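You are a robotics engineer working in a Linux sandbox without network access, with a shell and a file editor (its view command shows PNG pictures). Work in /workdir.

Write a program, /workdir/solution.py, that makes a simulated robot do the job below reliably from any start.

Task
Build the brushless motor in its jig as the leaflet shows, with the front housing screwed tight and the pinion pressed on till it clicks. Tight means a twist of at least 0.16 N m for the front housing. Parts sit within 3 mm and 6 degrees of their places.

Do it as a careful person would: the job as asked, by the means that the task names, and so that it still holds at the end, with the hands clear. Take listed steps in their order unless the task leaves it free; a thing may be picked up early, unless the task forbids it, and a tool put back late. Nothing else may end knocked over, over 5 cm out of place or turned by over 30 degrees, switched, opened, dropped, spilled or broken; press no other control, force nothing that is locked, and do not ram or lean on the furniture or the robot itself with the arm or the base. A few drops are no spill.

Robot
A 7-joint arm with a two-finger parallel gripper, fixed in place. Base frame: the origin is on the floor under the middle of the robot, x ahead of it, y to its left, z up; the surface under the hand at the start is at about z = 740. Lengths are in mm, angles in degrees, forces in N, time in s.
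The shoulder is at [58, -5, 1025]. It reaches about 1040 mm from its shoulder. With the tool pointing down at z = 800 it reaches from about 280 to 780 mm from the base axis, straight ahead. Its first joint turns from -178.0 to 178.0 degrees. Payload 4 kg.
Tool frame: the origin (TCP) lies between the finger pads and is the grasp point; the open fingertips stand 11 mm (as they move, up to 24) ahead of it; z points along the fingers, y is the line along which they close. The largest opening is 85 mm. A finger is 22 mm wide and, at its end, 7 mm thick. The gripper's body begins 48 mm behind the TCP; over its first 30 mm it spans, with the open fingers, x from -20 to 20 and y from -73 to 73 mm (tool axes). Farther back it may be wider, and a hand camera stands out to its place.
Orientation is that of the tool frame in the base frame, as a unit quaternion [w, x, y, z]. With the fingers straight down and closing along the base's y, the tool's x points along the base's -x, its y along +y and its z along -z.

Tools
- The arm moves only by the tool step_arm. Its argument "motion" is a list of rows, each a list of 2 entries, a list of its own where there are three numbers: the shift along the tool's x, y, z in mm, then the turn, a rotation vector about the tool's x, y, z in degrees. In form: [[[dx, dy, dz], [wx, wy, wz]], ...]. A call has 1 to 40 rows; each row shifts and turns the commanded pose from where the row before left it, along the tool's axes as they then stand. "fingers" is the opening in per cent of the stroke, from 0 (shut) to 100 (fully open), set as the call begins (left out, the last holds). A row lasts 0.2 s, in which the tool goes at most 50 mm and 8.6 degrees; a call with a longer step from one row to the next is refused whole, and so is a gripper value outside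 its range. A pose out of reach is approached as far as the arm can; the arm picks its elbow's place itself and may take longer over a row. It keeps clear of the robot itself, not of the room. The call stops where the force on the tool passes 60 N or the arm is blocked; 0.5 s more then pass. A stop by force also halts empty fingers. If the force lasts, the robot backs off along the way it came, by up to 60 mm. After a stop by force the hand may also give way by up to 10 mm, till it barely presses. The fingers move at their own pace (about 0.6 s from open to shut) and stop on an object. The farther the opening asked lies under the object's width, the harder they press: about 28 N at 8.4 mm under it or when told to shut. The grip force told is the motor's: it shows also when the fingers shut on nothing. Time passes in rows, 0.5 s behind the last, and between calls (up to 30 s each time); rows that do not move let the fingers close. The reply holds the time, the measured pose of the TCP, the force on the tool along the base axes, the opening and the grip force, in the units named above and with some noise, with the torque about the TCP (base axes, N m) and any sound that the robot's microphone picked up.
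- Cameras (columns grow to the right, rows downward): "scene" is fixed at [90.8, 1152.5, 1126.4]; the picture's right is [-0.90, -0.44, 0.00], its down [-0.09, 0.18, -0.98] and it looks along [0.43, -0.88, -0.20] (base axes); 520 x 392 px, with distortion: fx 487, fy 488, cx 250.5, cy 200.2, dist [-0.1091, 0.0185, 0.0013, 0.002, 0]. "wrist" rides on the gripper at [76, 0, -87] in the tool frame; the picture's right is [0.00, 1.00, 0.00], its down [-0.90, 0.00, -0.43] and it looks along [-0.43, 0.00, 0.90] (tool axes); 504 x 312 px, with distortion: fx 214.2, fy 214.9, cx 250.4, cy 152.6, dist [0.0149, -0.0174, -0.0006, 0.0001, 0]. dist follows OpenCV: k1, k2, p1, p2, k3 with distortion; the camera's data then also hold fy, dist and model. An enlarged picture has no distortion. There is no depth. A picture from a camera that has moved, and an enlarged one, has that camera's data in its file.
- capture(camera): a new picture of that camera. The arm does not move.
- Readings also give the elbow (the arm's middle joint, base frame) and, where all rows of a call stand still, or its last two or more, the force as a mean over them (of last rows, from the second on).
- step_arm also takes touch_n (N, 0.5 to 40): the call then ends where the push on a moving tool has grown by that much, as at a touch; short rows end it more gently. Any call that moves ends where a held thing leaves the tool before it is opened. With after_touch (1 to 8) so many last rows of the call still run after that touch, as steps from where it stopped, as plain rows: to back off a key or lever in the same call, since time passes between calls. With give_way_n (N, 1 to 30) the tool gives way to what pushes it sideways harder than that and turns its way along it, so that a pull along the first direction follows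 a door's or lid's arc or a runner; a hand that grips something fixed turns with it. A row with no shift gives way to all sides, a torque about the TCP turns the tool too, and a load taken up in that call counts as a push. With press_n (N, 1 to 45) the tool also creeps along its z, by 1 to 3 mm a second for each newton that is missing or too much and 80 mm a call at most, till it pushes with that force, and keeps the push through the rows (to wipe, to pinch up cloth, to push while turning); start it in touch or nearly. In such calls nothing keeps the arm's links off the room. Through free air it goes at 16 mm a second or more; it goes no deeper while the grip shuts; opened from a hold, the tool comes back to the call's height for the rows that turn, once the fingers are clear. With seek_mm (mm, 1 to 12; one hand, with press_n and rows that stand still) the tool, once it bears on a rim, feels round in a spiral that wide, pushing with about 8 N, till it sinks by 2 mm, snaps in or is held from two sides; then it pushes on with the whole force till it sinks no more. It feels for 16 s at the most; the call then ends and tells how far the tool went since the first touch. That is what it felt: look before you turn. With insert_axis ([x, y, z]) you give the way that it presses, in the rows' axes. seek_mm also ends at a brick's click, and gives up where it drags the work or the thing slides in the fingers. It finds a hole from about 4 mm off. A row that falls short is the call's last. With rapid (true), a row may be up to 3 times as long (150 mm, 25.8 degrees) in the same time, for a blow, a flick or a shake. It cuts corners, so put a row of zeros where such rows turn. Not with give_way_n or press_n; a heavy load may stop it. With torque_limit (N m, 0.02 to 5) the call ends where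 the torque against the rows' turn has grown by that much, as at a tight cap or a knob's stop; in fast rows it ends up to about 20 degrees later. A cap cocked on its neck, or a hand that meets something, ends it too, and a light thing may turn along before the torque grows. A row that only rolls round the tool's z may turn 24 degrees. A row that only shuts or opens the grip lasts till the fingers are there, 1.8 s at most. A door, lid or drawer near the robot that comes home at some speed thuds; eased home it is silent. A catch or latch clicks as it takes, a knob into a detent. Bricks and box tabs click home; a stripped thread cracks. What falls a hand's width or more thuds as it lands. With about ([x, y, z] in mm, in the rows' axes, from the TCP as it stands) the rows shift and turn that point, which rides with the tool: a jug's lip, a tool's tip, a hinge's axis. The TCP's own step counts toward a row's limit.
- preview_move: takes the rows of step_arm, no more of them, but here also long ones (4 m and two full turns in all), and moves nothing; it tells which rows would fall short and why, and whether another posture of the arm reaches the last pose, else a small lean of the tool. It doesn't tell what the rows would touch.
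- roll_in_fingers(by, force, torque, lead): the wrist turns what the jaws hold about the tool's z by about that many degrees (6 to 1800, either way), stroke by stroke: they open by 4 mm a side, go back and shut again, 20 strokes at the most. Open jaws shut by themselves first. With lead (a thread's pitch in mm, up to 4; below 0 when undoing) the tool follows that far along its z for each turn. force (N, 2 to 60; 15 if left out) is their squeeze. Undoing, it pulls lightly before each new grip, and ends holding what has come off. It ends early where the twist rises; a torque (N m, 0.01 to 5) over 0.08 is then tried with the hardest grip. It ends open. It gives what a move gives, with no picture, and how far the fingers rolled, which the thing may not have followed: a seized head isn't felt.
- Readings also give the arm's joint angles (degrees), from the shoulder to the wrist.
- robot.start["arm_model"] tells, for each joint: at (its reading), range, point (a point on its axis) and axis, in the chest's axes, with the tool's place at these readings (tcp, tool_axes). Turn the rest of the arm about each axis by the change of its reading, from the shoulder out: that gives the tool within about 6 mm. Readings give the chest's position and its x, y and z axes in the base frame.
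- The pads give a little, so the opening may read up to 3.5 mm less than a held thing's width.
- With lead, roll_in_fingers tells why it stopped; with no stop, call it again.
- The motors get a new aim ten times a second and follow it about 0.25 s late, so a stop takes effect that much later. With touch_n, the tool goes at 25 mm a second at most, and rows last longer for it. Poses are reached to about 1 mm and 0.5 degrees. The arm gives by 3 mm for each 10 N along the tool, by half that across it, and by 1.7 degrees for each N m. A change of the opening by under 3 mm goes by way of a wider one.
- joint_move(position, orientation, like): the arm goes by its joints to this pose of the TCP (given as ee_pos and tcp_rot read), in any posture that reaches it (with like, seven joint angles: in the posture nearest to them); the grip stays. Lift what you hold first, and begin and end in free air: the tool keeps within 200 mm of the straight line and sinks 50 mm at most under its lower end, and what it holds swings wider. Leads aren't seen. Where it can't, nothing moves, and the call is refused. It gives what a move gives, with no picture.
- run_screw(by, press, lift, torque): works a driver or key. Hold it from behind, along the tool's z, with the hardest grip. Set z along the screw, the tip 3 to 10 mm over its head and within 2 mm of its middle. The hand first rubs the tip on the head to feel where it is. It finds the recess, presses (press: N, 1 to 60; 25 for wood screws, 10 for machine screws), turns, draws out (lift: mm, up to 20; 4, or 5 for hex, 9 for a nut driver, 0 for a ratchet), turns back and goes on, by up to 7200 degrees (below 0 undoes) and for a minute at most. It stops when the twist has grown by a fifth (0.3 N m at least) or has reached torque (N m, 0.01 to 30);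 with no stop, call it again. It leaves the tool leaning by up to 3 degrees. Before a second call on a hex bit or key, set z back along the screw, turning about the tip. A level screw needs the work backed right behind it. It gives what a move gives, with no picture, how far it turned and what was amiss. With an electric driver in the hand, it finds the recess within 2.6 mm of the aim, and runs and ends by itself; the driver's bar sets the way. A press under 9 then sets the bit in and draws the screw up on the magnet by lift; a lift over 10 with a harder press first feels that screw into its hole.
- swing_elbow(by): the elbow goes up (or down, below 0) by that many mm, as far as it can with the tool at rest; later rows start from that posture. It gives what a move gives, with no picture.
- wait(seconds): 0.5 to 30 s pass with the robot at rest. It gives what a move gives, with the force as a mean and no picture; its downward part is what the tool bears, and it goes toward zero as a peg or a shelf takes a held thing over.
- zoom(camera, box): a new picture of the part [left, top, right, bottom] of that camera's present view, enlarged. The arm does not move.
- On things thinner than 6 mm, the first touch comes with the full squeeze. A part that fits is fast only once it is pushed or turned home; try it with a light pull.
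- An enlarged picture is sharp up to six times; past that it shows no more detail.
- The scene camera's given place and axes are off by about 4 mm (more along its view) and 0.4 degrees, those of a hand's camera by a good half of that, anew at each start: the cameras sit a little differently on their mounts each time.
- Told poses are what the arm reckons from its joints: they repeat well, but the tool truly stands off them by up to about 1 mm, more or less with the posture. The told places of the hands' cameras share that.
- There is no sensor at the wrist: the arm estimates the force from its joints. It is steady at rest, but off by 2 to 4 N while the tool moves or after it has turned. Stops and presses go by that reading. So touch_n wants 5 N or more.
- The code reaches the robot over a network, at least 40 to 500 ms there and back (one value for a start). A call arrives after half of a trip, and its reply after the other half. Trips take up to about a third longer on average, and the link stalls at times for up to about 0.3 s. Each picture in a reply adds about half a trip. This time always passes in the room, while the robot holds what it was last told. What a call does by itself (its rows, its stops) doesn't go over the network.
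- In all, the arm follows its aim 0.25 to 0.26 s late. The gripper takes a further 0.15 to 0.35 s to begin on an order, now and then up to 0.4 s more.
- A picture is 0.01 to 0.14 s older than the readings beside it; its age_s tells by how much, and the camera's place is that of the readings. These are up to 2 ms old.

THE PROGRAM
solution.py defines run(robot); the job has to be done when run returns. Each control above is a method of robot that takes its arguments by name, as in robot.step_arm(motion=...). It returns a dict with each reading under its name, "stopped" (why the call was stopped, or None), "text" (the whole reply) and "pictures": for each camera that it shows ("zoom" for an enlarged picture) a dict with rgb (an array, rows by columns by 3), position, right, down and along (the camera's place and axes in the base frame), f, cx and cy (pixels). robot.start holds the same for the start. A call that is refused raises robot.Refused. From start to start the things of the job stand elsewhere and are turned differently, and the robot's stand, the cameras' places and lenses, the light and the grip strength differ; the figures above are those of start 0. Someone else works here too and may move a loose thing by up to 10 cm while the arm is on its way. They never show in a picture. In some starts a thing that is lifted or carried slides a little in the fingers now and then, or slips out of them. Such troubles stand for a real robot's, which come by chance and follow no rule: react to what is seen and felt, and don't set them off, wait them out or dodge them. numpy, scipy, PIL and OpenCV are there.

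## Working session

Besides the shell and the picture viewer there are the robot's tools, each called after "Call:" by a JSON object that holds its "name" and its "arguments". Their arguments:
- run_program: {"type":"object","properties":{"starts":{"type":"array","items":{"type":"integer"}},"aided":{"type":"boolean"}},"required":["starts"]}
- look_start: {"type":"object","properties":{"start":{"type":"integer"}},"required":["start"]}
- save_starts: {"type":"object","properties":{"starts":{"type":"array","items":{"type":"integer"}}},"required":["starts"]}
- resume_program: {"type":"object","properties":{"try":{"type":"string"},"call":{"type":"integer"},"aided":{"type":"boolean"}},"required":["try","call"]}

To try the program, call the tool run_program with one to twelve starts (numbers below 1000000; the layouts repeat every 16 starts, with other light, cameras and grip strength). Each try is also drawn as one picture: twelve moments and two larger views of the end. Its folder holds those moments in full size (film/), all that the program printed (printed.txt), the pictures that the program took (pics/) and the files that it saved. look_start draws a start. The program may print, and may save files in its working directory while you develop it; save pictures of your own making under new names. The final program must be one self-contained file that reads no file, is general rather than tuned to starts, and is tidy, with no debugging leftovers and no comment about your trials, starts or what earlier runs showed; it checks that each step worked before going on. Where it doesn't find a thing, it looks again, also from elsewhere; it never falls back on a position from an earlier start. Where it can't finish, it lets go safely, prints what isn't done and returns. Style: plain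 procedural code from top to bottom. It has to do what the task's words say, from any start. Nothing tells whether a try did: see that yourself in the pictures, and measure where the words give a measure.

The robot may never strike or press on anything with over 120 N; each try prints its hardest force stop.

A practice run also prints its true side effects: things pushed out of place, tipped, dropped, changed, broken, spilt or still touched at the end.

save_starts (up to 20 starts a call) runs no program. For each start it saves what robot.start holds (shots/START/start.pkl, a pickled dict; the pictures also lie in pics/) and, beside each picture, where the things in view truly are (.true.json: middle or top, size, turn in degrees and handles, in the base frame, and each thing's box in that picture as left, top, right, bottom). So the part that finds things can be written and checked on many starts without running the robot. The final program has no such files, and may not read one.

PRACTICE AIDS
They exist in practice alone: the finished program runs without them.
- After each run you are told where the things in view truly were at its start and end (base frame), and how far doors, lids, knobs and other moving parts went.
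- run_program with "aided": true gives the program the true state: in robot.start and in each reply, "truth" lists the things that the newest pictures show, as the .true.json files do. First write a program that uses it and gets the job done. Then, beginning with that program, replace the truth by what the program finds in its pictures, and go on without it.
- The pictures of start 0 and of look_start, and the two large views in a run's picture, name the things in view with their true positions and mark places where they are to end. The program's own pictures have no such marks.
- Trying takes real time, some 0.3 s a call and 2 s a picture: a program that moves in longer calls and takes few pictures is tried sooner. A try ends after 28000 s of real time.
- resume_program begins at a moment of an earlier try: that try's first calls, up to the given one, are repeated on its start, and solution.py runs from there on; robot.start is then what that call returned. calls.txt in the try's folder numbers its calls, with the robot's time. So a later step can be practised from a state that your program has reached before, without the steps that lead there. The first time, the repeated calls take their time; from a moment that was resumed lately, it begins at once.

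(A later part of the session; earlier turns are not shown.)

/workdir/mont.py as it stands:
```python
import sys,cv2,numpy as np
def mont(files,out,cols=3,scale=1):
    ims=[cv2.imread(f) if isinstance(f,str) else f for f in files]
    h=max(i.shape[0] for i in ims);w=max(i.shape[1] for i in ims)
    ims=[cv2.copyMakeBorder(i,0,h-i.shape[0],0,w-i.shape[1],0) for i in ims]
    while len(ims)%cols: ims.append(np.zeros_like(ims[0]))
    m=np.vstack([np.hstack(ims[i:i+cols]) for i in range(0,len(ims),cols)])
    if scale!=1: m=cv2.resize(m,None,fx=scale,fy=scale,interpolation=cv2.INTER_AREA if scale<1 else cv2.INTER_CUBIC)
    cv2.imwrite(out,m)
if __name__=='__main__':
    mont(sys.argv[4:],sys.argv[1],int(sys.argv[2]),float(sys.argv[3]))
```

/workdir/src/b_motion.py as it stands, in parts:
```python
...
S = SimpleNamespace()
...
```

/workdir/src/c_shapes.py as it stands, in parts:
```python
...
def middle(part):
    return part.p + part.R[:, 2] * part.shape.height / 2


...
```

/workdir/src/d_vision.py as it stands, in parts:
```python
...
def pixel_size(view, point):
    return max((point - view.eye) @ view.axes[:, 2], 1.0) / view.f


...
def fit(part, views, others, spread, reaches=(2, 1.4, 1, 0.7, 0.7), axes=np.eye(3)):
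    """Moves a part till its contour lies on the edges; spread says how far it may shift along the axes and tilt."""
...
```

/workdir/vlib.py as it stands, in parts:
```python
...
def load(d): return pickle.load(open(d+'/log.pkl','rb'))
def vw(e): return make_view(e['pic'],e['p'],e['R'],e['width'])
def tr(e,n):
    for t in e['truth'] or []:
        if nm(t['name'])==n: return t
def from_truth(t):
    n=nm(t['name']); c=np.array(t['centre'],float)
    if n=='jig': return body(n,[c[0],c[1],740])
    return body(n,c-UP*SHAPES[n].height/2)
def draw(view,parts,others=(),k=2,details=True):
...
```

```bash
cd /workdir; cut -c1-260 runs/014_start0/dev.txt | head -230
```

```text
  12.6    #2 zoom 0
  12.6 find_jig  -> <jig [700.4, 123.9, 765.0] tilt 0.0 s 0.00 err[5.4, 3.9, 0.0] t0>  
  16.2    #4 zoom 1
  18.2    #6 zoom 2
  20.1    #8 zoom 3
  22.0    #10 zoom 4
  24.1    #12 zoom 5
  26.7    #14 zoom 6
  28.6    #16 zoom 7
  28.6 leaflet_foot  -> [[864.6, 108.0, 740.0],[..]] (1.6s) 
  28.6 candidates sensor disc -> [<sensor disc [801.5, 21.6, 753.1] tilt 0.6 s 0.73 err[-0.5, -1.4, 5.1] t0>]  
  28.6 candidates stator -> [<stator [609.0, 97.9, 767.7] tilt 178.1 s 0.65 err[1.0, -4.1, 5.7] t0>]  
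  28.6 candidates rotor -> [<rotor [545.8, 175.5, 782.1] tilt 0.1 s 0.68 err[0.8, -3.5, 5.1] t0>] (4.3s) 
  28.6 candidates cooling fan -> [<cooling fan [628.3, -147.2, 750.9] tilt 2.9 s 0.59 err[2.3, 1.8, -10.1] t0>,<cooling fan [649.7, -57.8, 749.9] tilt 1.7 s 0.30 err[23.7, 91.2, -11.1] t0>] (2.0s) 
  28.6 candidates front housing -> [<front housing [713.2, -103.0, 775.8] tilt 0.6 s 0.65 err[1.2, -0.0, -0.2] t0>]  
  28.6 candidates heat sink -> [<heat sink [611.4, 385.3, 761.2] tilt 177.7 s 0.53 err[1.4, 1.3, 0.2] t0>,<heat sink [614.2, 367.5, 775.3] tilt 91.5 s 0.43 err[4.2, -16.5, 14.3] t0>]  
  28.6 candidates pinion -> [<pinion [701.5, -171.2, 754.0] tilt 0.8 s 0.66 err[2.5, -0.2, -2.0] t0>,<pinion [540.4, 193.1, 754.7] tilt 179.7 s 0.38 err[-158.6, 364.1, -1.3] t0>] (2.0s) 
  50.4    #21 zoom 8
  57.9    #23 zoom 9
  65.3    #25 zoom 10
  65.3 calibrate  -> <jig [695.8, 120.1, 765.2] tilt 0.0 s 0.00 err[0.8, 0.1, 0.2] t0>  
  69.1    #27 zoom 11
  71.8    #29 zoom 12
  71.8 inspect sensor disc -> <sensor disc [802.8, 23.0, 748.6] tilt 0.0 s 0.70 err[0.8, 0.0, 0.6] t0>  
  71.8 plan_grasp <sensor disc [802.8, 23.0, 748.6] tilt 0.0 s 0.70 err[0.8, 0.0, 0.6] t0> -> <grip lean 5 slant 5 roll 16 open 32 cost 11 direct True>  
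  71.8    #30 step_arm {'fingers': 37.64705882352941} [750.9, 11.2, 870.0] F [-4.8, -1.3, 1.7] Mz -0.07 w 32.0 0.0 q [1, 64, 0, 32, 0, 84, 91]
  80.1    #32 zoom 13
  80.1 find_again <sensor disc [802.8, 23.0, 748.6] tilt 0.0 s 0.70 err[0.8, 0.0, 0.6] t0> -> <sensor disc [803.4, 22.8, 748.7] tilt 0.0 s 0.75 err[1.4, -0.2, 0.7] t0>  
  84.9    #38 step_arm {'touch_n': 7} [802.6, 23.1, 774.5] F [0.9, -0.2, -0.4] Mz -0.01 w 32.0 0.0 q [2, 75, 3, 25, -4, 76, 16]
  87.5    #39 zoom 14
  87.5 find_again <sensor disc [803.4, 22.8, 748.7] tilt 0.0 s 0.75 err[1.4, -0.2, 0.7] t0> -> <sensor disc [803.4, 22.9, 748.7] tilt 0.0 s 0.76 err[1.4, -0.1, 0.7] t0>  
  92.5    #45 step_arm {'fingers': 0.0} [802.0, 22.0, 774.1] F [0.3, -0.5, -0.2] Mz 0.01 w 15.6 27.6 q [2, 75, 3, 24, -4, 76, 17]
  95.7 pick  -> None  held <sensor disc [-0.6, 0.0, 25.5] tilt 175.1 s 0.00> world <sensor disc [803.7, 22.7, 771.4] tilt 0.1 s 0.00 err[0.7, -0.3, 0.4] t0>
 101.8    #51 zoom 15
 101.8 see_hold <> -> True  held <sensor disc [-0.9, 0.2, 25.3] tilt 175.1 s 0.00> world <sensor disc [695.9, 119.9, 812.6] tilt 0.1 s 0.00 err[0.9, -0.1, 0.6] t0>
 101.8 find_again <jig [695.8, 120.1, 765.2] tilt 0.0 s 0.00 err[0.8, 0.1, 0.2] t0> -> <jig [695.8, 120.0, 765.2] tilt 0.0 s 0.70 err[0.8, -0.0, 0.2] t0>  
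 103.3    #53 step_arm {'touch_n': 7} [694.5, 119.5, 816.2] F [-1.1, 0.7, -0.8] Mz -0.13 w 15.6 27.7 q [10, 54, 0, 64, -2, 58, 17]
 105.4 lower_to 43 -> True  
 105.4    #54 step_arm {'touch_n': 7} [694.7, 119.5, 815.7] F [0.4, -0.5, -0.8] Mz -0.04 w 15.6 28.1 q [10, 54, 0, 64, -2, 57, 17]
 106.4 lower_to 42.50 -> True  
 106.4    #55 step_arm {'fingers': 32.47058823529412} [694.5, 119.3, 817.2] F [1.8, 0.0, 2.8] Mz 0.01 w 27.6 0.2 q [10, 54, 0, 64, -2, 58, 17]
 109.4 insert  -> None  
 111.2    #58 zoom 16
 113.5    #60 zoom 17
 113.5 look_at_build sensor disc -> <sensor disc [695.9, 120.3, 782.4] tilt 1.1 s 0.59 err[0.9, 0.3, 0.4] t0>  
 114.8    #62 zoom 18
 116.9    #64 zoom 19
 116.9 inspect stator -> <stator [608.6, 101.8, 761.8] tilt 0.0 s 0.65 err[0.6, -0.2, -0.2] t0> (1.7s) 
 116.9 plan_grasp <stator [608.6, 101.8, 761.8] tilt 0.0 s 0.65 err[0.6, -0.2, -0.2] t0> -> <grip lean 0 slant 0 roll -0 open 51 cost 0 direct True>  
 116.9    #65 step_arm {'fingers': 60.0} [515.7, 81.2, 870.3] F [0.6, -0.6, -0.3] Mz -0.01 w 51.6 0.2 q [9, 32, -1, 98, 1, 50, 0]
 123.0    #67 zoom 20
 123.0 find_again <stator [608.6, 101.8, 761.8] tilt 0.0 s 0.65 err[0.6, -0.2, -0.2] t0> -> <stator [608.4, 101.7, 761.8] tilt 0.0 s 0.78 err[0.4, -0.3, -0.2] t0>  
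 124.3    #69 step_arm {'touch_n': 7} [608.5, 101.6, 787.2] F [1.1, -1.6, -0.1] Mz 0.15 w 51.6 0.2 q [10, 49, 0, 81, 0, 50, 0]
 127.4    #70 zoom 21
 127.4 find_again <stator [608.4, 101.7, 761.8] tilt 0.0 s 0.78 err[0.4, -0.3, -0.2] t0> -> <stator [608.7, 101.7, 761.8] tilt 0.0 s 0.82 err[0.7, -0.3, -0.2] t0>  
 128.7    #72 step_arm {'fingers': 0.0} [608.5, 101.5, 787.3] F [-0.2, -2.1, -0.6] Mz 0.07 w 34.8 28.0 q [10, 49, -1, 81, 0, 50, 0]
 131.9 pick  -> None  held <stator [0.2, 0.0, 25.5] tilt 179.9 s 0.00> world <stator [608.7, 101.7, 784.1] tilt 0.2 s 0.00 err[0.7, -0.3, 0.1] t0>
 136.5    #77 zoom 22
 136.5 see_hold <> -> True  held <stator [0.3, 0.5, 25.5] tilt 179.8 s 0.00> world <stator [696.1, 120.2, 826.3] tilt 0.0 s 0.00 err[1.1, 0.2, 0.3] t0>
 136.5 find_again <jig [695.7, 120.2, 765.2] tilt 0.0 s 0.00 err[0.7, 0.2, 0.2] t0> -> <jig [695.6, 119.9, 765.2] tilt 0.0 s 0.62 err[0.6, -0.1, 0.2] t0>  
 141.6    #83 step_arm {'touch_n': 7} [695.3, 120.4, 830.2] F [0.3, 0.7, -1.3] Mz 0.0 w 34.8 28.3 q [10, 57, 0, 54, 0, 69, 0]
 143.7 lower_to 43 -> True  
 143.7    #84 step_arm {'touch_n': 7} [695.8, 120.5, 825.6] F [-0.7, -0.3, 1.0] Mz -0.06 w 34.8 28.1 q [10, 58, 0, 54, 0, 69, 0]
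 145.0 lower_to 37 -> True  
 145.0    #85 step_arm {'fingers': 55.05882352941176} [694.8, 119.8, 824.6] F [-0.1, -0.2, -0.1] Mz -0.01 w 47.2 0.1 q [10, 58, 0, 54, 0, 68, 0]
 148.2 insert  -> None  
 149.3    #88 zoom 23
 151.6    #90 zoom 24
 151.6 look_at_build stator -> <stator [695.9, 120.4, 800.0] tilt 0.2 s 0.70 err[0.9, 0.4, -0.0] t0>  
 155.4    #93 zoom 25
 157.4    #95 zoom 26
 157.4 inspect rotor -> <rotor [545.4, 179.2, 777.9] tilt 0.0 s 0.71 err[0.4, 0.2, 0.9] t0> (2.1s) 
 157.4 plan_grasp <rotor [545.4, 179.2, 777.9] tilt 0.0 s 0.71 err[0.4, 0.2, 0.9] t0> -> <grip lean 0 slant 0 roll 0 open 21 cost 0 direct True>  
 157.4    #96 step_arm {'fingers': 24.705882352941178} [536.2, 172.4, 873.2] F [-0.9, -0.2, -1.1] Mz -0.09 w 21.2 0.0 q [20, 36, 0, 89, 0, 55, 0]
 163.1    #98 zoom 27
 163.1 find_again <rotor [545.4, 179.2, 777.9] tilt 0.0 s 0.71 err[0.4, 0.2, 0.9] t0> -> <rotor [546.0, 179.1, 777.9] tilt 0.0 s 0.84 err[1.0, 0.1, 0.9] t0>  
 167.9    #104 step_arm {'touch_n': 7} [545.8, 179.0, 814.5] F [1.3, 0.5, 0.9] Mz 0.08 w 21.2 0.1 q [20, 42, 0, 90, 0, 48, 0]
 171.2    #105 zoom 28
 171.2 find_again <rotor [546.0, 179.1, 777.9] tilt 0.0 s 0.84 err[1.0, 0.1, 0.9] t0> -> <rotor [546.2, 179.2, 777.9] tilt 0.1 s 0.77 err[1.2, 0.2, 0.9] t0>  
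 175.2    #110 step_arm {'fingers': 0.0} [545.9, 179.0, 814.5] F [0.6, -1.6, -0.7] Mz -0.02 w 4.8 25.3 q [20, 43, 0, 89, 0, 49, 0]
 178.4 pick  -> None  held <rotor [0.6, 0.0, 36.6] tilt 179.6 s 0.00> world <rotor [546.3, 179.4, 801.0] tilt 0.1 s 0.00 err[1.3, 0.4, 1.0] t0>
 184.7    #116 zoom 29
 184.7 see_hold <> -> True  held <rotor [0.6, -0.1, 36.6] tilt 180.0 s 0.00> world <rotor [696.4, 120.3, 872.7] tilt 0.6 s 0.00 err[1.4, 0.3, 1.7] t0>
 184.7 find_again <stator [695.9, 120.4, 800.0] tilt 0.2 s 0.70 err[0.9, 0.4, -0.0] t0> -> <stator [695.6, 120.5, 800.0] tilt 0.2 s 0.64 err[0.6, 0.5, -0.0] t0>  
 187.1    #119 step_arm {'touch_n': 7} [694.4, 119.6, 891.3] F [-1.0, 0.1, 0.4] Mz -0.02 w 4.8 25.4 q [11, 54, 0, 49, 0, 77, 0]
 188.8 lower_to 79 -> True  
 193.3    #125 step_arm {'touch_n': 7} [694.9, 120.8, 882.3] F [0.5, -0.5, -0.3] Mz 0.07 w 4.8 24.9 q [11, 54, 0, 50, 0, 76, 0]
 195.2 lower_to 69 -> True  
 195.2    #126 step_arm {'touch_n': 7} [694.8, 120.4, 865.8] F [0.7, 0.2, -0.7] Mz -0.05 w 4.8 25.4 q [11, 55, 0, 52, 0, 73, 0]
 197.5 lower_to 53 -> True  
 197.5    #127 step_arm {'touch_n': 7} [695.2, 120.5, 858.8] F [-0.4, 0.5, 3.7] Mz -0.03 w 4.8 25.0 q [11, 56, 0, 52, 0, 72, 0]
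 199.2 lower_to 43 -> True  
 199.2    #128 step_arm {'touch_n': 7} [695.5, 120.5, 858.8] F [-1.2, -0.6, 5.7] Mz -0.01 w 4.8 24.8 q [11, 56, 0, 52, 0, 72, 0]
 200.3 lower_to 43 -> True  
 200.3    #129 step_arm {'fingers': 19.764705882352942} [695.4, 120.5, 858.7] F [-0.3, -0.9, 0.5] Mz -0.09 w 16.8 0.0 q [11, 56, 0, 52, 0, 72, 0]
 204.1 insert  -> None  
 205.3    #132 zoom 30
 207.6    #134 zoom 31
 207.6 look_at_build rotor -> <rotor [695.5, 120.1, 820.9] tilt 0.4 s 0.64 err[0.5, 0.1, -0.1] t0>  
 211.2    #137 zoom 32
 213.3    #139 zoom 33
 213.3 inspect cooling fan -> <cooling fan [626.8, -149.0, 761.2] tilt 0.0 s 0.77 err[0.8, -0.0, 0.2] t0> (1.8s) 
 213.3 plan_grasp <cooling fan [626.8, -149.0, 761.2] tilt 0.0 s 0.77 err[0.8, -0.0, 0.2] t0> -> <grip lean 0 slant 0 roll -0 open 46 cost 2 direct True>  
 213.3    #140 step_arm {'fingers': 54.11764705882353} [618.6, -144.8, 869.7] F [-1.0, -1.1, -1.5] Mz -0.02 w 46.0 0.0 q [-14, 45, 1, 72, -1, 63, 1]
 219.2    #142 zoom 34
 219.2 find_again <cooling fan [626.8, -149.0, 761.2] tilt 0.0 s 0.77 err[0.8, -0.0, 0.2] t0> -> <cooling fan [626.9, -149.5, 761.2] tilt 0.0 s 0.75 err[0.9, -0.5, 0.2] t0>  
 220.5    #144 step_arm {'touch_n': 7} [627.0, -149.4, 780.9] F [-0.1, -1.6, 0.9] Mz 0.13 w 46.0 0.1 q [-14, 53, 1, 74, -1, 53, 1]
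 223.0    #145 zoom 35
 223.0 find_again <cooling fan [626.9, -149.5, 761.2] tilt 0.0 s 0.75 err[0.9, -0.5, 0.2] t0> -> <cooling fan [626.6, -149.3, 761.2] tilt 0.0 s 0.72 err[0.6, -0.3, 0.2] t0>  
 227.0    #150 step_arm {'fingers': 0.0} [626.4, -149.4, 780.7] F [0.2, -0.2, -0.2] Mz 0.04 w 30.0 27.9 q [-14, 53, 1, 74, -1, 53, 1]
 230.9 pick  -> None  held <cooling fan [0.1, 0.0, 19.5] tilt 179.9 s 0.00> world <cooling fan [626.7, -149.2, 783.6] tilt 0.0 s 0.00 err[0.7, -0.2, -0.4] t1>
 238.2    #156 zoom 36
 238.2 see_hold <> -> True  held <cooling fan [0.0, -0.1, 19.4] tilt 179.9 s 0.00> world <cooling fan [695.2, 120.3, 876.2] tilt 0.1 s 0.00 err[0.2, -0.7, 0.2] t1>
 238.2 find_again <stator [695.8, 120.3, 800.0] tilt 0.2 s 0.70 err[0.8, -0.7, -0.0] t0> -> <stator [695.6, 120.3, 800.0] tilt 0.2 s 0.70 err[0.6, -0.7, -0.0] t0>  
 240.6    #159 step_arm {'touch_n': 7} [695.5, 120.2, 874.1] F [0.2, -0.7, 0.1] Mz 0.05 w 30.0 27.8 q [10, 55, -2, 51, 1, 74, 0]
 242.7 lower_to 110.50 -> True  
 242.7    #160 step_arm {'touch_n': 7} [695.3, 120.1, 848.3] F [0.2, 0.7, -0.3] Mz -0.14 w 30.0 27.7 q [10, 56, -2, 53, 1, 71, 0]
 246.0 lower_to 84.50 -> True  
 246.0    #161 step_arm {'fingers': 49.411764705882355} [695.1, 120.0, 848.2] F [1.1, 0.2, -0.4] Mz -0.14 w 42.0 0.0 q [10, 56, -2, 53, 1, 71, 0]
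 249.0 insert  -> None  
 250.1    #164 zoom 37
 252.5    #166 zoom 38
 252.5 look_at_build cooling fan -> <cooling fan [695.6, 120.1, 829.0] tilt 0.3 s 0.74 err[0.6, 0.1, 1.0] t0>  
 256.0    #169 zoom 39
 258.4    #171 zoom 40
 258.4 inspect front housing -> <front housing [712.4, -103.6, 776.2] tilt 0.0 s 0.74 err[0.4, -0.6, 0.2] t0> (1.6s) 
 258.4 plan_grasp <front housing [712.4, -103.6, 776.2] tilt 0.0 s 0.74 err[0.4, -0.6, 0.2] t0> -> <grip lean 0 slant 0 roll -0 open 61 cost 1 direct True>  
 258.4    #172 step_arm {'fingers': 71.76470588235294} [702.9, -101.6, 870.0] F [-0.1, 0.4, -0.8] Mz -0.04 w 60.8 0.1 q [-9, 56, 0, 50, 0, 74, 1]
 263.9    #174 zoom 41
 263.9 find_again <front housing [712.4, -103.6, 776.2] tilt 0.0 s 0.74 err[0.4, -0.6, 0.2] t0> -> <front housing [712.4, -103.3, 776.2] tilt 0.1 s 0.84 err[0.4, -0.3, 0.2] t0>  
 268.9    #180 step_arm {'touch_n': 7} [712.8, -103.5, 801.7] F [-1.2, 0.7, 0.6] Mz -0.01 w 60.8 0.1 q [-9, 61, 1, 50, -1, 69, 0]
 272.1    #181 zoom 42
 272.1 find_again <front housing [712.4, -103.3, 776.2] tilt 0.1 s 0.84 err[0.4, -0.3, 0.2] t0> -> <front housing [712.1, -103.5, 776.2] tilt 0.1 s 0.82 err[0.1, -0.5, 0.2] t0>  
 277.0    #187 step_arm {'fingers': 0.0} [712.1, -104.1, 802.1] F [-0.8, 0.9, 0.3] Mz 0.05 w 44.8 28.1 q [-9, 61, 1, 51, -1, 68, 0]
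 280.4 pick  -> None  held <front housing [-0.0, 0.0, 25.9] tilt 179.8 s 0.00> world <front housing [711.5, -103.4, 798.6] tilt 0.2 s 0.00 err[0.5, -0.4, 0.6] t0>
 286.7    #193 zoom 43
 286.7 see_hold <> -> True  held <front housing [0.4, -0.3, 26.2] tilt 179.8 s 0.00> world <front housing [695.6, 120.1, 898.5] tilt 0.5 s 0.00 err[0.6, 0.1, -0.5] t1>
 286.7 find_again <jig [695.5, 120.0, 765.2] tilt 0.0 s 0.00 err[0.5, -0.0, 0.2] t0> -> <jig [695.6, 120.4, 765.2] tilt 0.0 s 0.61 err[0.6, 0.4, 0.2] t0>  
 290.4    #197 step_arm {'touch_n': 7} [695.3, 119.4, 861.2] F [-0.2, 0.0, -0.2] Mz 0.28 w 44.8 27.6 q [11, 56, 0, 52, 0, 73, 0]
 296.7 lower_to 68 -> True  
 298.5    #200 step_arm {'touch_n': 7} [695.4, 120.2, 852.4] F [0.1, 0.6, -1.1] Mz -0.05 w 44.8 28.1 q [11, 56, 0, 53, 0, 71, 0]
 300.9 lower_to 58 -> True  
 300.9    #201 step_arm {'touch_n': 7} [695.4, 120.2, 848.1] F [0.5, -0.2, -0.6] Mz -0.05 w 44.8 27.9 q [11, 56, 0, 53, 0, 71, 0]
 302.2 lower_to 53 -> True  
 302.2    #202 step_arm {'touch_n': 7} [695.4, 120.2, 842.9] F [-1.3, -0.2, 2.5] Mz 0.16 w 44.8 27.9 q [11, 56, 0, 53, 0, 70, 0]
 304.3 lower_to 48 -> True  
 304.3    #203 step_arm {'touch_n': 7} [695.4, 120.2, 842.9] F [-0.5, -0.1, 3.8] Mz 0.0 w 44.8 27.9 q [11, 56, 0, 54, 0, 70, 0]
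 305.2 lower_to 48 -> True  
 305.2    #204 step_arm {'fingers': 66.82352941176471} [695.4, 120.2, 842.9] F [-0.4, 0.0, 0.2] Mz -0.03 w 57.2 0.0 q [11, 56, 0, 54, 0, 70, 0]
 309.0 insert  -> None  
 310.1    #207 zoom 44
 312.5    #209 zoom 45
 312.5 look_at_build front housing -> <front housing [695.5, 120.1, 817.2] tilt 0.1 s 0.79 err[0.5, 0.1, 0.2] t0>  
 312.5    #210 step_arm {'fingers': 71.76470588235294} [602.2, 102.1, 904.8] F [0.4, -0.1, -0.1] Mz -0.01 w 61.2 0.1 q [10, 40, 0, 76, 1, 64, 0]
 317.6    #212 step_arm {'touch_n': 7} [695.3, 120.3, 846.7] F [0.6, 0.4, 1.3] Mz 0.09 w 61.2 0.0 q [11, 56, 0, 53, 0, 71, 0]
 321.4    #214 roll_in_fingers {'by': 1200, 'lead': 1.5, 'torque': 0.22, 'force': 20} [695.0, 120.3, 840.1] F [6.2, 3.0, -0.9] Mz 0.18 w 67.2 0.0 q [24, 59, 35, 55, -31, 73, -164] fingers rolled: 900.0 strokes: 6
 386.2    #215 roll_in_fingers {'by': 1200, 'lead': 1.5, 'torque': 0.22, 'force': 20} [695.4, 120.5, 838.5] F [2.8, 1.7, -0.2] Mz 0.13 w 66.8 0.1 q [19, 57, 21, 55, -19, 71, -103] fingers rolled: 143.0 strokes: 3 stopped: the twist at the wrist rose to the tor
 415.9 screw_tight <front housing [695.5, 120.1, 817.2] tilt 0.1 s 0.79 err[0.5, 0.1, 5.2] t0> -> None  
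 417.8    #218 zoom 46
 420.2    #220 zoom 47
 420.2 look_at_build front housing -> <front housing [695.5, 120.1, 812.7] tilt 0.2 s 0.76 err[0.5, 0.1, 0.7] t0>  
 420.2    #221 step_arm {'fingers': 67.05882352941177} [610.2, 114.0, 900.8] F [2.3, 0.9, -0.2] Mz 0.1 w 56.8 0.1 q [11, 41, -1, 74, 0, 65, -91]
 428.1    #223 step_arm {'touch_n': 7} [694.9, 120.2, 842.9] F [-0.8, -0.1, 1.7] Mz -0.03 w 56.8 0.1 q [11, 57, 0, 53, 0, 71, 0]
 435.1    #229 zoom 48
 435.1    #230 step_arm {'fingers': 0.0} [696.1, 120.0, 839.0] F [3.6, 0.8, 1.2] Mz -0.08 w 44.4 28.0 q [10, 56, 0, 54, 0, 70, 0]
 437.6    #231 step_arm {'torque_limit': 0.6} [695.0, 120.1, 838.8] F [-0.2, 1.2, 0.4] Mz -0.13 w 44.8 27.8 q [12, 57, 3, 54, -3, 70, -12] stopped in row 8: the torque grew by the amount asked; the commanded pose is now the measured one
 441.1    #232 step_arm {'fingers': 67.05882352941177} [695.0, 120.1, 838.8] F [-1.3, 0.0, 1.0] Mz 0.02 w 56.8 0.0 q [12, 57, 3, 54, -3, 70, -12]
 442.8    #233 zoom 49
 445.1 twist_check <front housing [695.5, 120.1, 812.7] tilt 0.2 s 0.76 err[0.5, 0.1, 0.7] t0> -> True  
 451.7    #239 zoom 50
 454.1    #241 zoom 51
 454.1 inspect heat sink -> <heat sink [610.3, 384.5, 761.6] tilt 0.0 s 0.81 err[0.3, 0.5, 0.6] t0>  
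 454.1 plan_grasp <heat sink [610.3, 384.5, 761.6] tilt 0.0 s 0.81 err[0.3, 0.5, 0.6] t0> -> <grip lean 0 slant 0 roll 0 open 74 cost 3 direct True>  
 454.1    #242 step_arm {'fingers': 87.05882352941177} [603.0, 379.9, 870.5] F [-1.1, 0.2, -0.5] Mz -0.01 w 74.0 0.1 q [35, 58, 0, 45, 0, 77, 0]
 459.7    #244 zoom 52
 459.7 find_again <heat sink [610.3, 384.5, 761.6] tilt 0.0 s 0.81 err[0.3, 0.5, 0.6] t0> -> <heat sink [610.9, 384.8, 761.5] tilt 0.0 s 0.87 err[0.9, 0.8, 0.5] t0>  
 464.6    #250 step_arm {'touch_n': 7} [611.0, 385.2, 781.8] F [-0.6, -1.3, -0.1] Mz 0.18 w 74.0 0.0 q [35, 64, 0, 47, 0, 69, 0]
 467.1    #251 zoom 53
 467.1 find_again <heat sink [610.9, 384.8, 761.5] tilt 0.0 s 0.87 err[0.9, 0.8, 0.5] t0> -> <heat sink [610.7, 384.6, 761.5] tilt 0.1 s 0.88 err[0.7, 0.6, 0.5] t0>  
 472.0    #257 step_arm {'fingers': 0.0} [610.6, 384.8, 782.7] F [0.2, -0.6, 2.9] Mz 0.08 w 57.2 27.9 q [35, 64, 0, 48, 0, 68, 0]
 475.9 pick  -> None  held <heat sink [-0.1, 0.0, 21.2] tilt 179.7 s 0.00> world <heat sink [610.3, 384.8, 783.2] tilt 0.3 s 0.00 err[1.3, 0.8, 0.2] t0>
 481.8    #263 zoom 54
 481.8 see_hold <> -> True  held <heat sink [-0.5, 0.2, 20.9] tilt 179.7 s 0.00> world <heat sink [694.8, 120.0, 884.8] tilt 0.2 s 0.00 err[0.8, -0.0, 0.8] t0>
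 481.8 find_again <front housing [695.5, 120.1, 812.7] tilt 0.2 s 0.76 err[0.5, 0.1, 0.7] t0> -> <front housing [695.7, 120.1, 812.7] tilt 0.2 s 0.74 err[0.7, 0.1, 0.7] t0>  
 483.3    #265 step_arm {'touch_n': 7} [696.5, 120.8, 877.3] F [0.9, 1.2, -0.8] Mz 0.05 w 57.2 27.4 q [11, 55, 1, 50, -1, 75, 0]
 486.2 lower_to 103 -> True  
 489.8    #270 step_arm {'touch_n': 7} [696.4, 120.4, 867.9] F [-0.9, -0.5, 0.2] Mz -0.04 w 57.2 27.6 q [11, 55, 1, 51, -1, 74, 1]
 491.5 lower_to 93 -> True  
 491.5    #271 step_arm {'touch_n': 7} [696.8, 120.4, 814.6] F [-0.5, -0.3, -1.1] Mz 0.09 w 57.2 28.3 q [11, 58, 0, 54, -1, 67, 1]
 497.8 lower_to 39.50 -> True  
 497.8    #272 step_arm {'fingers': 81.41176470588236} [696.8, 120.6, 814.9] F [-0.9, 0.4, -0.8] Mz 0.01 w 69.6 0.0 q [11, 58, 1, 54, -1, 67, 0]
 501.0 insert  -> None  
 504.1    #277 zoom 55
 506.4    #279 zoom 56
 506.4 look_at_build heat sink -> <heat sink [695.9, 120.6, 790.1] tilt 0.5 s 0.74 err[0.9, -0.4, 0.1] t0>  
 510.1    #282 zoom 57
 512.5    #284 zoom 58
 512.5 inspect pinion -> <pinion [699.9, -171.5, 756.0] tilt 0.0 s 0.75 err[0.9, -0.5, 0.0] t0> (1.6s) 
 512.5 plan_grasp <pinion [699.9, -171.5, 756.0] tilt 0.0 s 0.75 err[0.9, -0.5, 0.0] t0> -> <grip lean 0 slant 0 roll -0 open 36 cost 1 direct True>  
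 512.5    #285 step_arm {'fingers': 42.35294117647059} [692.0, -168.2, 870.5] F [-0.6, -1.1, -1.8] Mz -0.06 w 36.4 0.2 q [-15, 56, 1, 48, -1, 75, 0]
 518.0    #287 zoom 59
 518.0 find_again <pinion [699.9, -171.5, 756.0] tilt 0.0 s 0.75 err[0.9, -0.5, 0.0] t0> -> <pinion [700.1, -171.6, 756.0] tilt 0.0 s 0.84 err[1.1, -0.6, 0.0] t0>  
 522.9    #293 step_arm {'touch_n': 7} [700.1, -172.2, 777.9] F [0.2, -0.1, 0.8] Mz 0.2 w 36.4 0.0 q [-15, 63, 1, 50, -1, 66, 1]
 525.4    #294 zoom 60
 525.4 find_again <pinion [700.1, -171.6, 756.0] tilt 0.0 s 0.84 err[1.1, -0.6, 0.0] t0> -> <pinion [699.9, -171.5, 756.0] tilt 0.0 s 0.81 err[0.9, -0.5, -0.0] t0>  
 530.3    #300 step_arm {'fingers': 0.0} [700.3, -171.3, 777.7] F [-0.9, -0.2, 0.3] Mz 0.05 w 20.0 28.0 q [-15, 63, 1, 51, -1, 66, 1]
 533.6 pick  -> None  held <pinion [-0.3, 0.0, 21.7] tilt 179.9 s 0.00> world <pinion [700.0, -171.6, 778.3] tilt 0.1 s 0.00 err[1.0, -0.6, 0.3] t0>
 541.7    #307 zoom 61
 541.7 see_hold <> -> True  held <pinion [-0.7, 0.4, 21.4] tilt 179.9 s 0.00> world <pinion [695.5, 120.1, 879.1] tilt 0.1 s 0.00 err[0.5, 0.1, 0.1] t0>
 541.7 find_again <front housing [695.6, 120.2, 812.7] tilt 0.2 s 0.76 err[0.6, 0.2, 0.7] t0> -> <front housing [695.8, 119.8, 812.7] tilt 0.2 s 0.85 err[0.8, -0.2, 0.7] t0>  
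 543.2    #309 step_arm {'touch_n': 7} [696.1, 120.6, 880.5] F [1.2, 1.4, -0.1] Mz 0.06 w 20.0 27.4 q [10, 54, -1, 50, 1, 75, -1]
 545.3 lower_to 110.50 -> True  
 545.3    #310 step_arm {'touch_n': 7} [696.8, 120.6, 874.6] F [-1.2, -1.8, 2.8] Mz -0.11 w 20.0 27.9 q [10, 55, -1, 51, 1, 74, -1]
 546.8 lower_to 103 -> True  
 546.8    #311 step_arm {'fingers': 37.64705882352941} [696.8, 120.7, 872.8] F [-0.4, -1.8, -0.9] Mz -0.09 w 32.0 0.0 q [10, 55, -1, 51, 1, 74, -1] heard: snap
 549.8 insert  -> None  
 550.9    #314 zoom 62
 553.3    #316 zoom 63
 553.3 look_at_build pinion -> <pinion [695.9, 120.1, 852.7] tilt 0.3 s 0.61 err[0.9, 0.1, 0.7] t0>  
 555.5 mount [-0.97  0.15  2.03  0.01 -0.01 -0.01]
```

View /workdir/runs/014_start1/film.png

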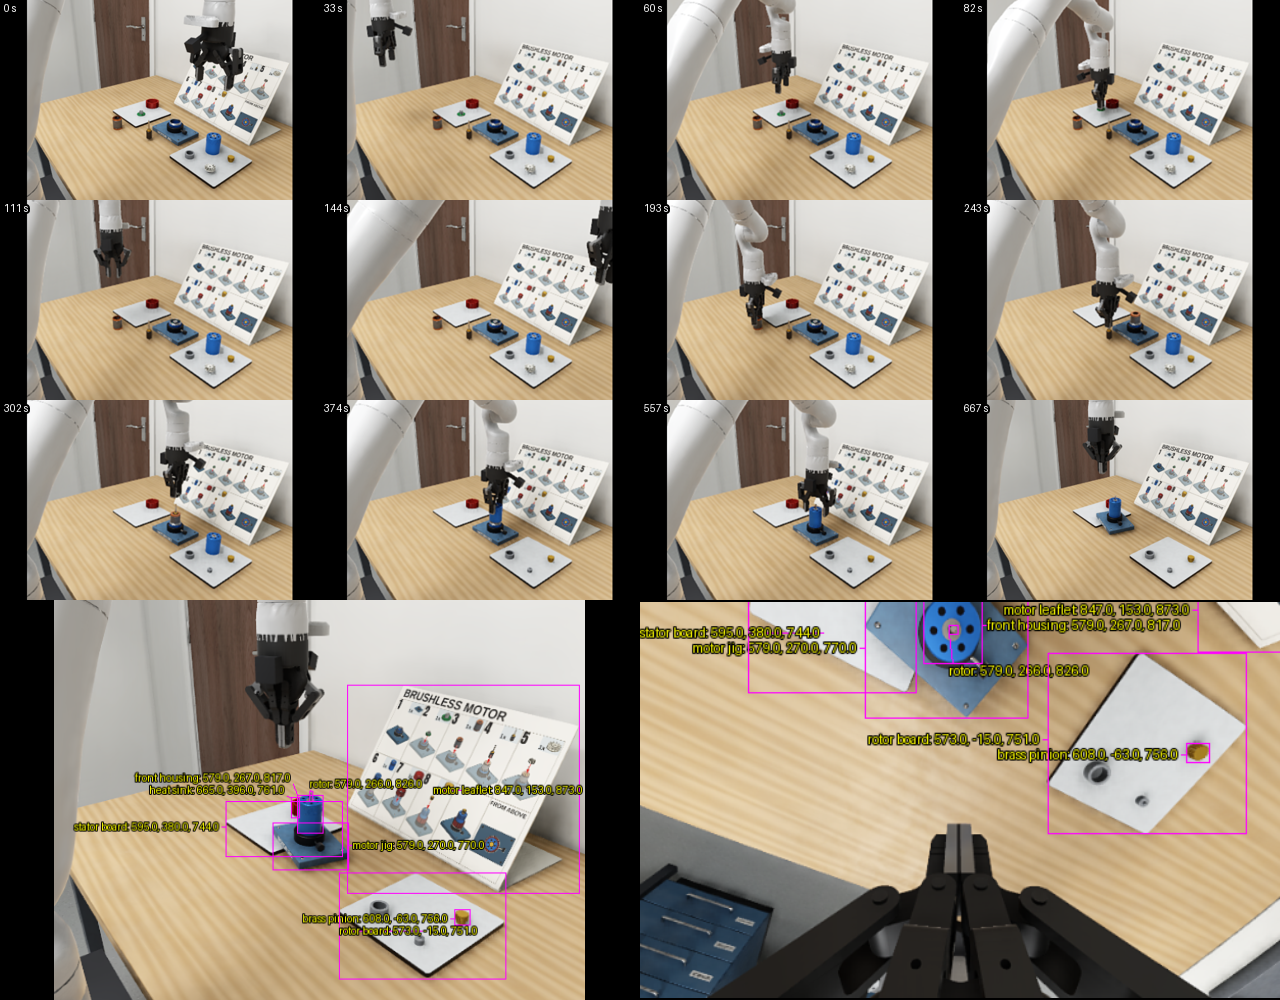

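```bash
cd /workdir && grep -v "zoom\|candidates" runs/014_start1/dev.txt | cut -c1-230 | awk '$1>75 && $1<190' | grep -v "lower_to\|touch_n"; echo ......; grep -v "candidates" runs/014_start1/dev.txt | cut -c1-260 | awk '$1>370 && $1<560' | grep -v "lower_to" | head -40
```

```text
  78.6    #46 step_arm {'fingers': 0.0} [580.0, 359.8, 782.3] F [0.2, 1.8, 0.4] Mz -0.06 w 15.1 28.6 q [34, 58, -1, 61, 1, 61, 90]
  82.1 pick  -> None  held <sensor disc [-0.0, 0.0, 26.2] tilt 180.0 s 0.00> world <sensor disc [579.5, 360.0, 778.4] tilt 0.1 s 0.00 err[0.5, 0.0, 0.4] t1>
  87.2 see_hold <> -> True  held <sensor disc [-0.2, -0.7, 26.0] tilt 179.9 s 0.00> world <sensor disc [593.9, 169.8, 811.7] tilt 0.1 s 0.00 err[-0.1, -0.2, 0.7] t1>
  87.2 find_again <jig [594.6, 169.9, 764.9] tilt 0.0 s 0.00 err[-0.4, -0.1, -0.1] t0> -> <jig [595.1, 169.6, 764.9] tilt 0.0 s 0.71 err[0.1, -0.4, -0.1] t0>  
  91.8    #56 step_arm {'fingers': 31.882352941176475} [595.7, 170.2, 816.7] F [0.5, 0.5, -1.0] Mz -0.08 w 27.5 0.0 q [17, 47, 0, 79, 0, 54, 90]
  95.0 insert  -> None  
  98.4 look_at_build sensor disc -> <sensor disc [595.3, 170.1, 781.6] tilt 0.9 s 0.62 err[0.3, 0.1, -0.4] t0>  
 104.1 inspect stator -> None  
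 179.2 inspect stator -> <stator [453.6, 334.4, 762.7] tilt 0.0 s 0.51 err[0.6, 0.4, 0.7] t0> (1.6s) 
 179.2 plan_grasp <stator [453.6, 334.4, 762.7] tilt 0.0 s 0.51 err[0.6, 0.4, 0.7] t0> -> <grip lean 0 slant 0 roll -90 open 51 cost 0 direct True>  
 179.2    #114 step_arm {'fingers': 60.0} [447.8, 342.8, 869.9] F [3.2, -2.1, -0.7] Mz -0.07 w 51.6 0.1 q [42, 38, 2, 87, -1, 56, -90]
 184.8 find_again <stator [453.6, 334.4, 762.7] tilt 0.0 s 0.51 err[0.6, 0.4, 0.7] t0> -> <stator [453.5, 334.5, 762.6] tilt 0.1 s 0.72 err[0.5, 0.5, 0.6] t0>  
......
 372.0    #252 step_arm {'touch_n': 7} [596.0, 169.8, 851.6] F [-1.6, -1.7, -1.6] Mz 0.04 w 44.7 29.4 q [18, 44, 1, 77, -1, 58, -89]
 373.8    #253 step_arm {'touch_n': 7} [595.1, 170.0, 843.7] F [-2.3, -0.6, 3.1] Mz 0.1 w 44.7 28.3 q [18, 45, 1, 78, -1, 57, -89]
 375.5    #254 step_arm {'touch_n': 7} [595.1, 170.0, 843.7] F [-4.5, -0.4, 4.9] Mz 0.01 w 44.7 28.0 q [18, 45, 1, 78, -1, 57, -89]
 376.7    #255 step_arm {'fingers': 66.70588235294119} [595.1, 169.9, 843.7] F [0.4, -0.3, -0.8] Mz 0.02 w 57.1 0.0 q [18, 45, 1, 78, -1, 57, -89]
 380.6 insert  -> None  
 381.8    #258 zoom 58
 384.0    #260 zoom 59
 384.0 look_at_build front housing -> <front housing [595.2, 169.7, 817.3] tilt 0.4 s 0.65 err[0.2, -0.3, 0.3] t0>  
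 384.0    #261 step_arm {'fingers': 71.76470588235294} [511.1, 153.7, 904.6] F [1.8, 1.4, -0.4] Mz -0.23 w 61.2 0.1 q [20, 31, 2, 93, -1, 57, -90]
 388.0    #263 step_arm {'touch_n': 7} [595.5, 169.4, 847.0] F [-0.2, 2.6, 0.3] Mz 0.13 w 61.2 0.0 q [19, 45, 2, 78, -2, 58, -88]
 391.7    #265 roll_in_fingers {'by': 1200, 'lead': 1.5, 'torque': 0.22, 'force': 20} [594.9, 169.6, 840.3] F [-1.6, 3.7, 0.7] Mz 0.1 w 67.3 0.0 q [39, 49, 40, 80, -34, 63, -165] fingers rolled: 820.0 strokes: 6
 454.6    #266 roll_in_fingers {'by': 1200, 'lead': 1.5, 'torque': 0.22, 'force': 20} [595.1, 169.8, 839.6] F [1.6, -0.6, 0.9] Mz 0.14 w 67.3 0.0 q [17, 45, 0, 79, 1, 56, -22] fingers rolled: 244.0 strokes: 4 stopped: the twist at the wrist rose to the torque 
 496.9 screw_tight <front housing [595.2, 169.7, 817.3] tilt 0.4 s 0.65 err[0.2, -0.3, 5.3] t0> -> None  
 499.0    #269 zoom 60
 501.2    #271 zoom 61
 501.2 look_at_build front housing -> <front housing [594.9, 170.0, 813.4] tilt 0.4 s 0.68 err[-0.1, 0.0, 1.4] t0>  
 501.2 plan_grasp <front housing [594.9, 170.0, 813.4] tilt 0.4 s 0.68 err[-0.1, 0.0, 1.4] t0> -> <grip lean 0 slant 0 roll 1 open 61 cost 1 direct True>  
 501.2    #272 step_arm {'fingers': 71.76470588235294} [504.7, 141.6, 899.9] F [1.2, 0.3, 0.3] Mz 0.25 w 61.2 0.0 q [17, 30, -1, 95, 0, 55, 0]
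 506.4    #274 zoom 62
 506.4 find_again <front housing [594.9, 170.0, 813.4] tilt 0.4 s 0.68 err[-0.1, 0.0, 1.4] t0> -> <front housing [595.2, 170.2, 813.3] tilt 0.3 s 0.71 err[0.2, 0.2, 1.3] t0>  
 511.9    #280 step_arm {'touch_n': 7} [595.3, 169.5, 838.6] F [-1.0, -0.5, 1.3] Mz -0.16 w 61.2 0.0 q [17, 45, 0, 78, 0, 57, 0]
 515.2    #281 zoom 63
 515.2 find_again <front housing [595.2, 170.2, 813.3] tilt 0.3 s 0.71 err[0.2, 0.2, 1.3] t0> -> <front housing [595.1, 170.2, 813.2] tilt 0.3 s 0.73 err[0.1, 0.2, 1.2] t0>  
 520.5    #287 step_arm {'fingers': 0.0} [595.1, 169.6, 839.5] F [0.1, -4.8, -0.6] Mz -0.15 w 44.7 29.0 q [17, 45, 0, 78, 0, 57, 0]
 523.0    #288 step_arm {} [598.8, 173.2, 887.3] F [-1.0, -1.5, 0.8] Mz -0.03 w 0.0 22.4 q [17, 42, -1, 76, 0, 62, 0] stopped in row 9: the held thing left the tool; the commanded pose is now the measured one
 525.4 pick RAISED Again('the front housing slipped out of the fingers')
 526.9    #290 zoom 64
 529.1    #292 zoom 65
 529.1 inspect front housing -> <front housing [592.9, 168.5, 812.5] tilt 0.0 s 0.57 err[-0.1, 0.5, 0.5] t0> (7.2s) 
 529.1    #293 step_arm {'fingers': 71.76470588235294} [509.3, 144.6, 978.7] F [0.0, 0.1, 0.3] Mz -0.04 w 61.5 0.0 q [17, 26, -1, 86, 1, 68, -1]
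 540.6    #295 step_arm {'touch_n': 7} [593.2, 169.9, 842.8] F [-0.4, 0.6, 0.7] Mz 0.03 w 61.5 0.0 q [17, 45, -1, 78, 1, 57, 0]
 544.5    #297 roll_in_fingers {'by': 1200, 'lead': 1.5, 'torque': 0.22, 'force': 20} [594.2, 168.3, 838.0] F [0.4, -0.8, 0.9] Mz -0.1 w 66.7 0.0 q [17, 45, -1, 78, 1, 57, 0] fingers rolled: 0.0 strokes: 2 stopped: the twist at the wrist rose to the torque ask
 558.5 screw_tight <front housing [592.9, 168.5, 812.5] tilt 0.0 s 0.57 err[-0.1, 0.5, 0.5] t0> -> None  
 559.5    #300 zoom 66
```

```bash
cd /workdir && grep "zoom\|inspect\|candidates" runs/014_start1/dev.txt | cut -c1-330 | awk '$1>20 && $1<190'; cat > /tmp/t11.py <<'EOF'
exec(open('/workdir/vlib.py').read())
L=load(sys.argv[1]); idx=[int(a) for a in sys.argv[3:]]; n=sys.argv[2]
ims=[]
for i in idx:
    e=L[i]; S.mount=e['mount']; v=vw(e); t=tr(e,n)
    p=fit(from_truth(t),[v],(),(2,2,1,.1,.1)) if t else None
    print(i,p and (middle(p)-t['centre']).round(1),p and round(p.score,2), t and round(pixel_size(v,t['centre']),2))
    ims.append(cv2.resize(draw(v,[p] if p else []),(756,468)))
if len(ims)%2: ims.append(ims[0]*0)
cv2.imwrite('pics/a.png',np.vstack([np.hstack(ims[i:i+2]) for i in range(0,len(ims),2)]))
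EOF
rm -f pics/a.png; python /tmp/t11.py runs/014_start1 stator 18 19
```

```text
  20.1    #16 zoom 7
  20.1 candidates sensor disc -> [<sensor disc [579.2, 362.0, 752.1] tilt 0.2 s 0.72 err[-0.8, 2.0, -3.9] t0>]  
  20.1 candidates stator -> [<stator [457.7, 333.5, 765.2] tilt 175.9 s 0.60 err[4.7, -0.5, 3.2] t0>] (2.1s) 
  20.1 candidates rotor -> [<rotor [498.0, 201.0, 782.2] tilt 1.8 s 0.58 err[-1.0, 4.0, 5.2] t0>,<rotor [609.9, -57.3, 782.7] tilt 0.2 s 0.31 err[110.9, -254.3, 5.7] t0>]  
  20.1 candidates cooling fan -> [<cooling fan [520.9, -50.9, 750.4] tilt 2.6 s 0.57 err[-2.1, 4.1, -10.6] t0>,<cooling fan [533.9, 29.2, 751.3] tilt 178.1 s 0.34 err[10.9, 84.2, -9.7] t0>,<cooling fan [579.0, 364.8, 750.6] tilt 176.7 s 0.34 err[56.0, 419.8, -10.4] t0>] (2.2s) 
  20.1 candidates front housing -> [<front housing [607.4, 7.7, 774.0] tilt 0.7 s 0.68 err[1.4, 1.7, -2.0] t0>,<front housing [599.1, 165.0, 773.2] tilt 179.1 s 0.36 err[-6.9, 159.0, -2.8] t0>]  
  20.1 candidates heat sink -> [<heat sink [666.0, 399.3, 758.7] tilt 177.1 s 0.53 err[1.0, 3.3, -2.3] t0>]  
  20.1 candidates pinion -> [<pinion [607.3, -60.8, 752.7] tilt 3.1 s 0.66 err[-0.7, 2.2, -3.3] t0>,<pinion [494.5, 193.1, 753.5] tilt 3.5 s 0.47 err[-113.5, 256.1, -2.5] t0>,<pinion [493.9, 209.3, 754.0] tilt 178.7 s 0.35 err[-114.1, 272.3, -2.0] t0>]  
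  38.6    #21 zoom 8
  46.1    #23 zoom 9
  53.7    #25 zoom 10
  57.7    #28 zoom 11
  60.1    #30 zoom 12
  60.1 inspect sensor disc -> <sensor disc [580.2, 359.6, 756.1] tilt 0.0 s 0.62 err[0.2, -0.4, 0.1] t0>  
  65.6    #33 zoom 13
  73.5    #40 zoom 14
  87.2    #52 zoom 15
  96.2    #59 zoom 16
  98.4    #61 zoom 17
 102.0    #64 zoom 18
 104.1    #66 zoom 19
 104.1 inspect stator -> None  
 116.7    #69 zoom 20
 116.7 candidates stator -> [<stator [463.3, 335.9, 768.0] tilt 176.6 s 0.35 err[10.3, 1.9, 6.0] t0>]  
 119.3    #71 zoom 21
 123.5    #74 zoom 22
 123.5 candidates stator -> [<stator [456.9, 333.4, 766.3] tilt 1.5 s 0.37 err[3.9, -0.6, 4.3] t0>] (2.0s) 
 139.0    #82 zoom 23
 142.7    #85 zoom 24
 145.7    #88 zoom 25
 148.8    #91 zoom 26
 151.8    #94 zoom 27
 154.9    #97 zoom 28
 157.9    #100 zoom 29
 161.8    #103 zoom 30
 164.9    #106 zoom 31
 164.9 candidates stator -> [<stator [454.5, 334.8, 766.6] tilt 0.7 s 0.37 err[1.5, 0.8, 4.6] t0>] (4.3s) 
 177.1    #111 zoom 32
 179.2    #113 zoom 33
 179.2 inspect stator -> <stator [453.6, 334.4, 762.7] tilt 0.0 s 0.51 err[0.6, 0.4, 0.7] t0> (1.6s) 
 184.8    #116 zoom 34
18 [ 1.1 -0.7 -0.5] 0.68 0.32
19 [ 0.4  0.1 -0.5] 0.6 0.32
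```

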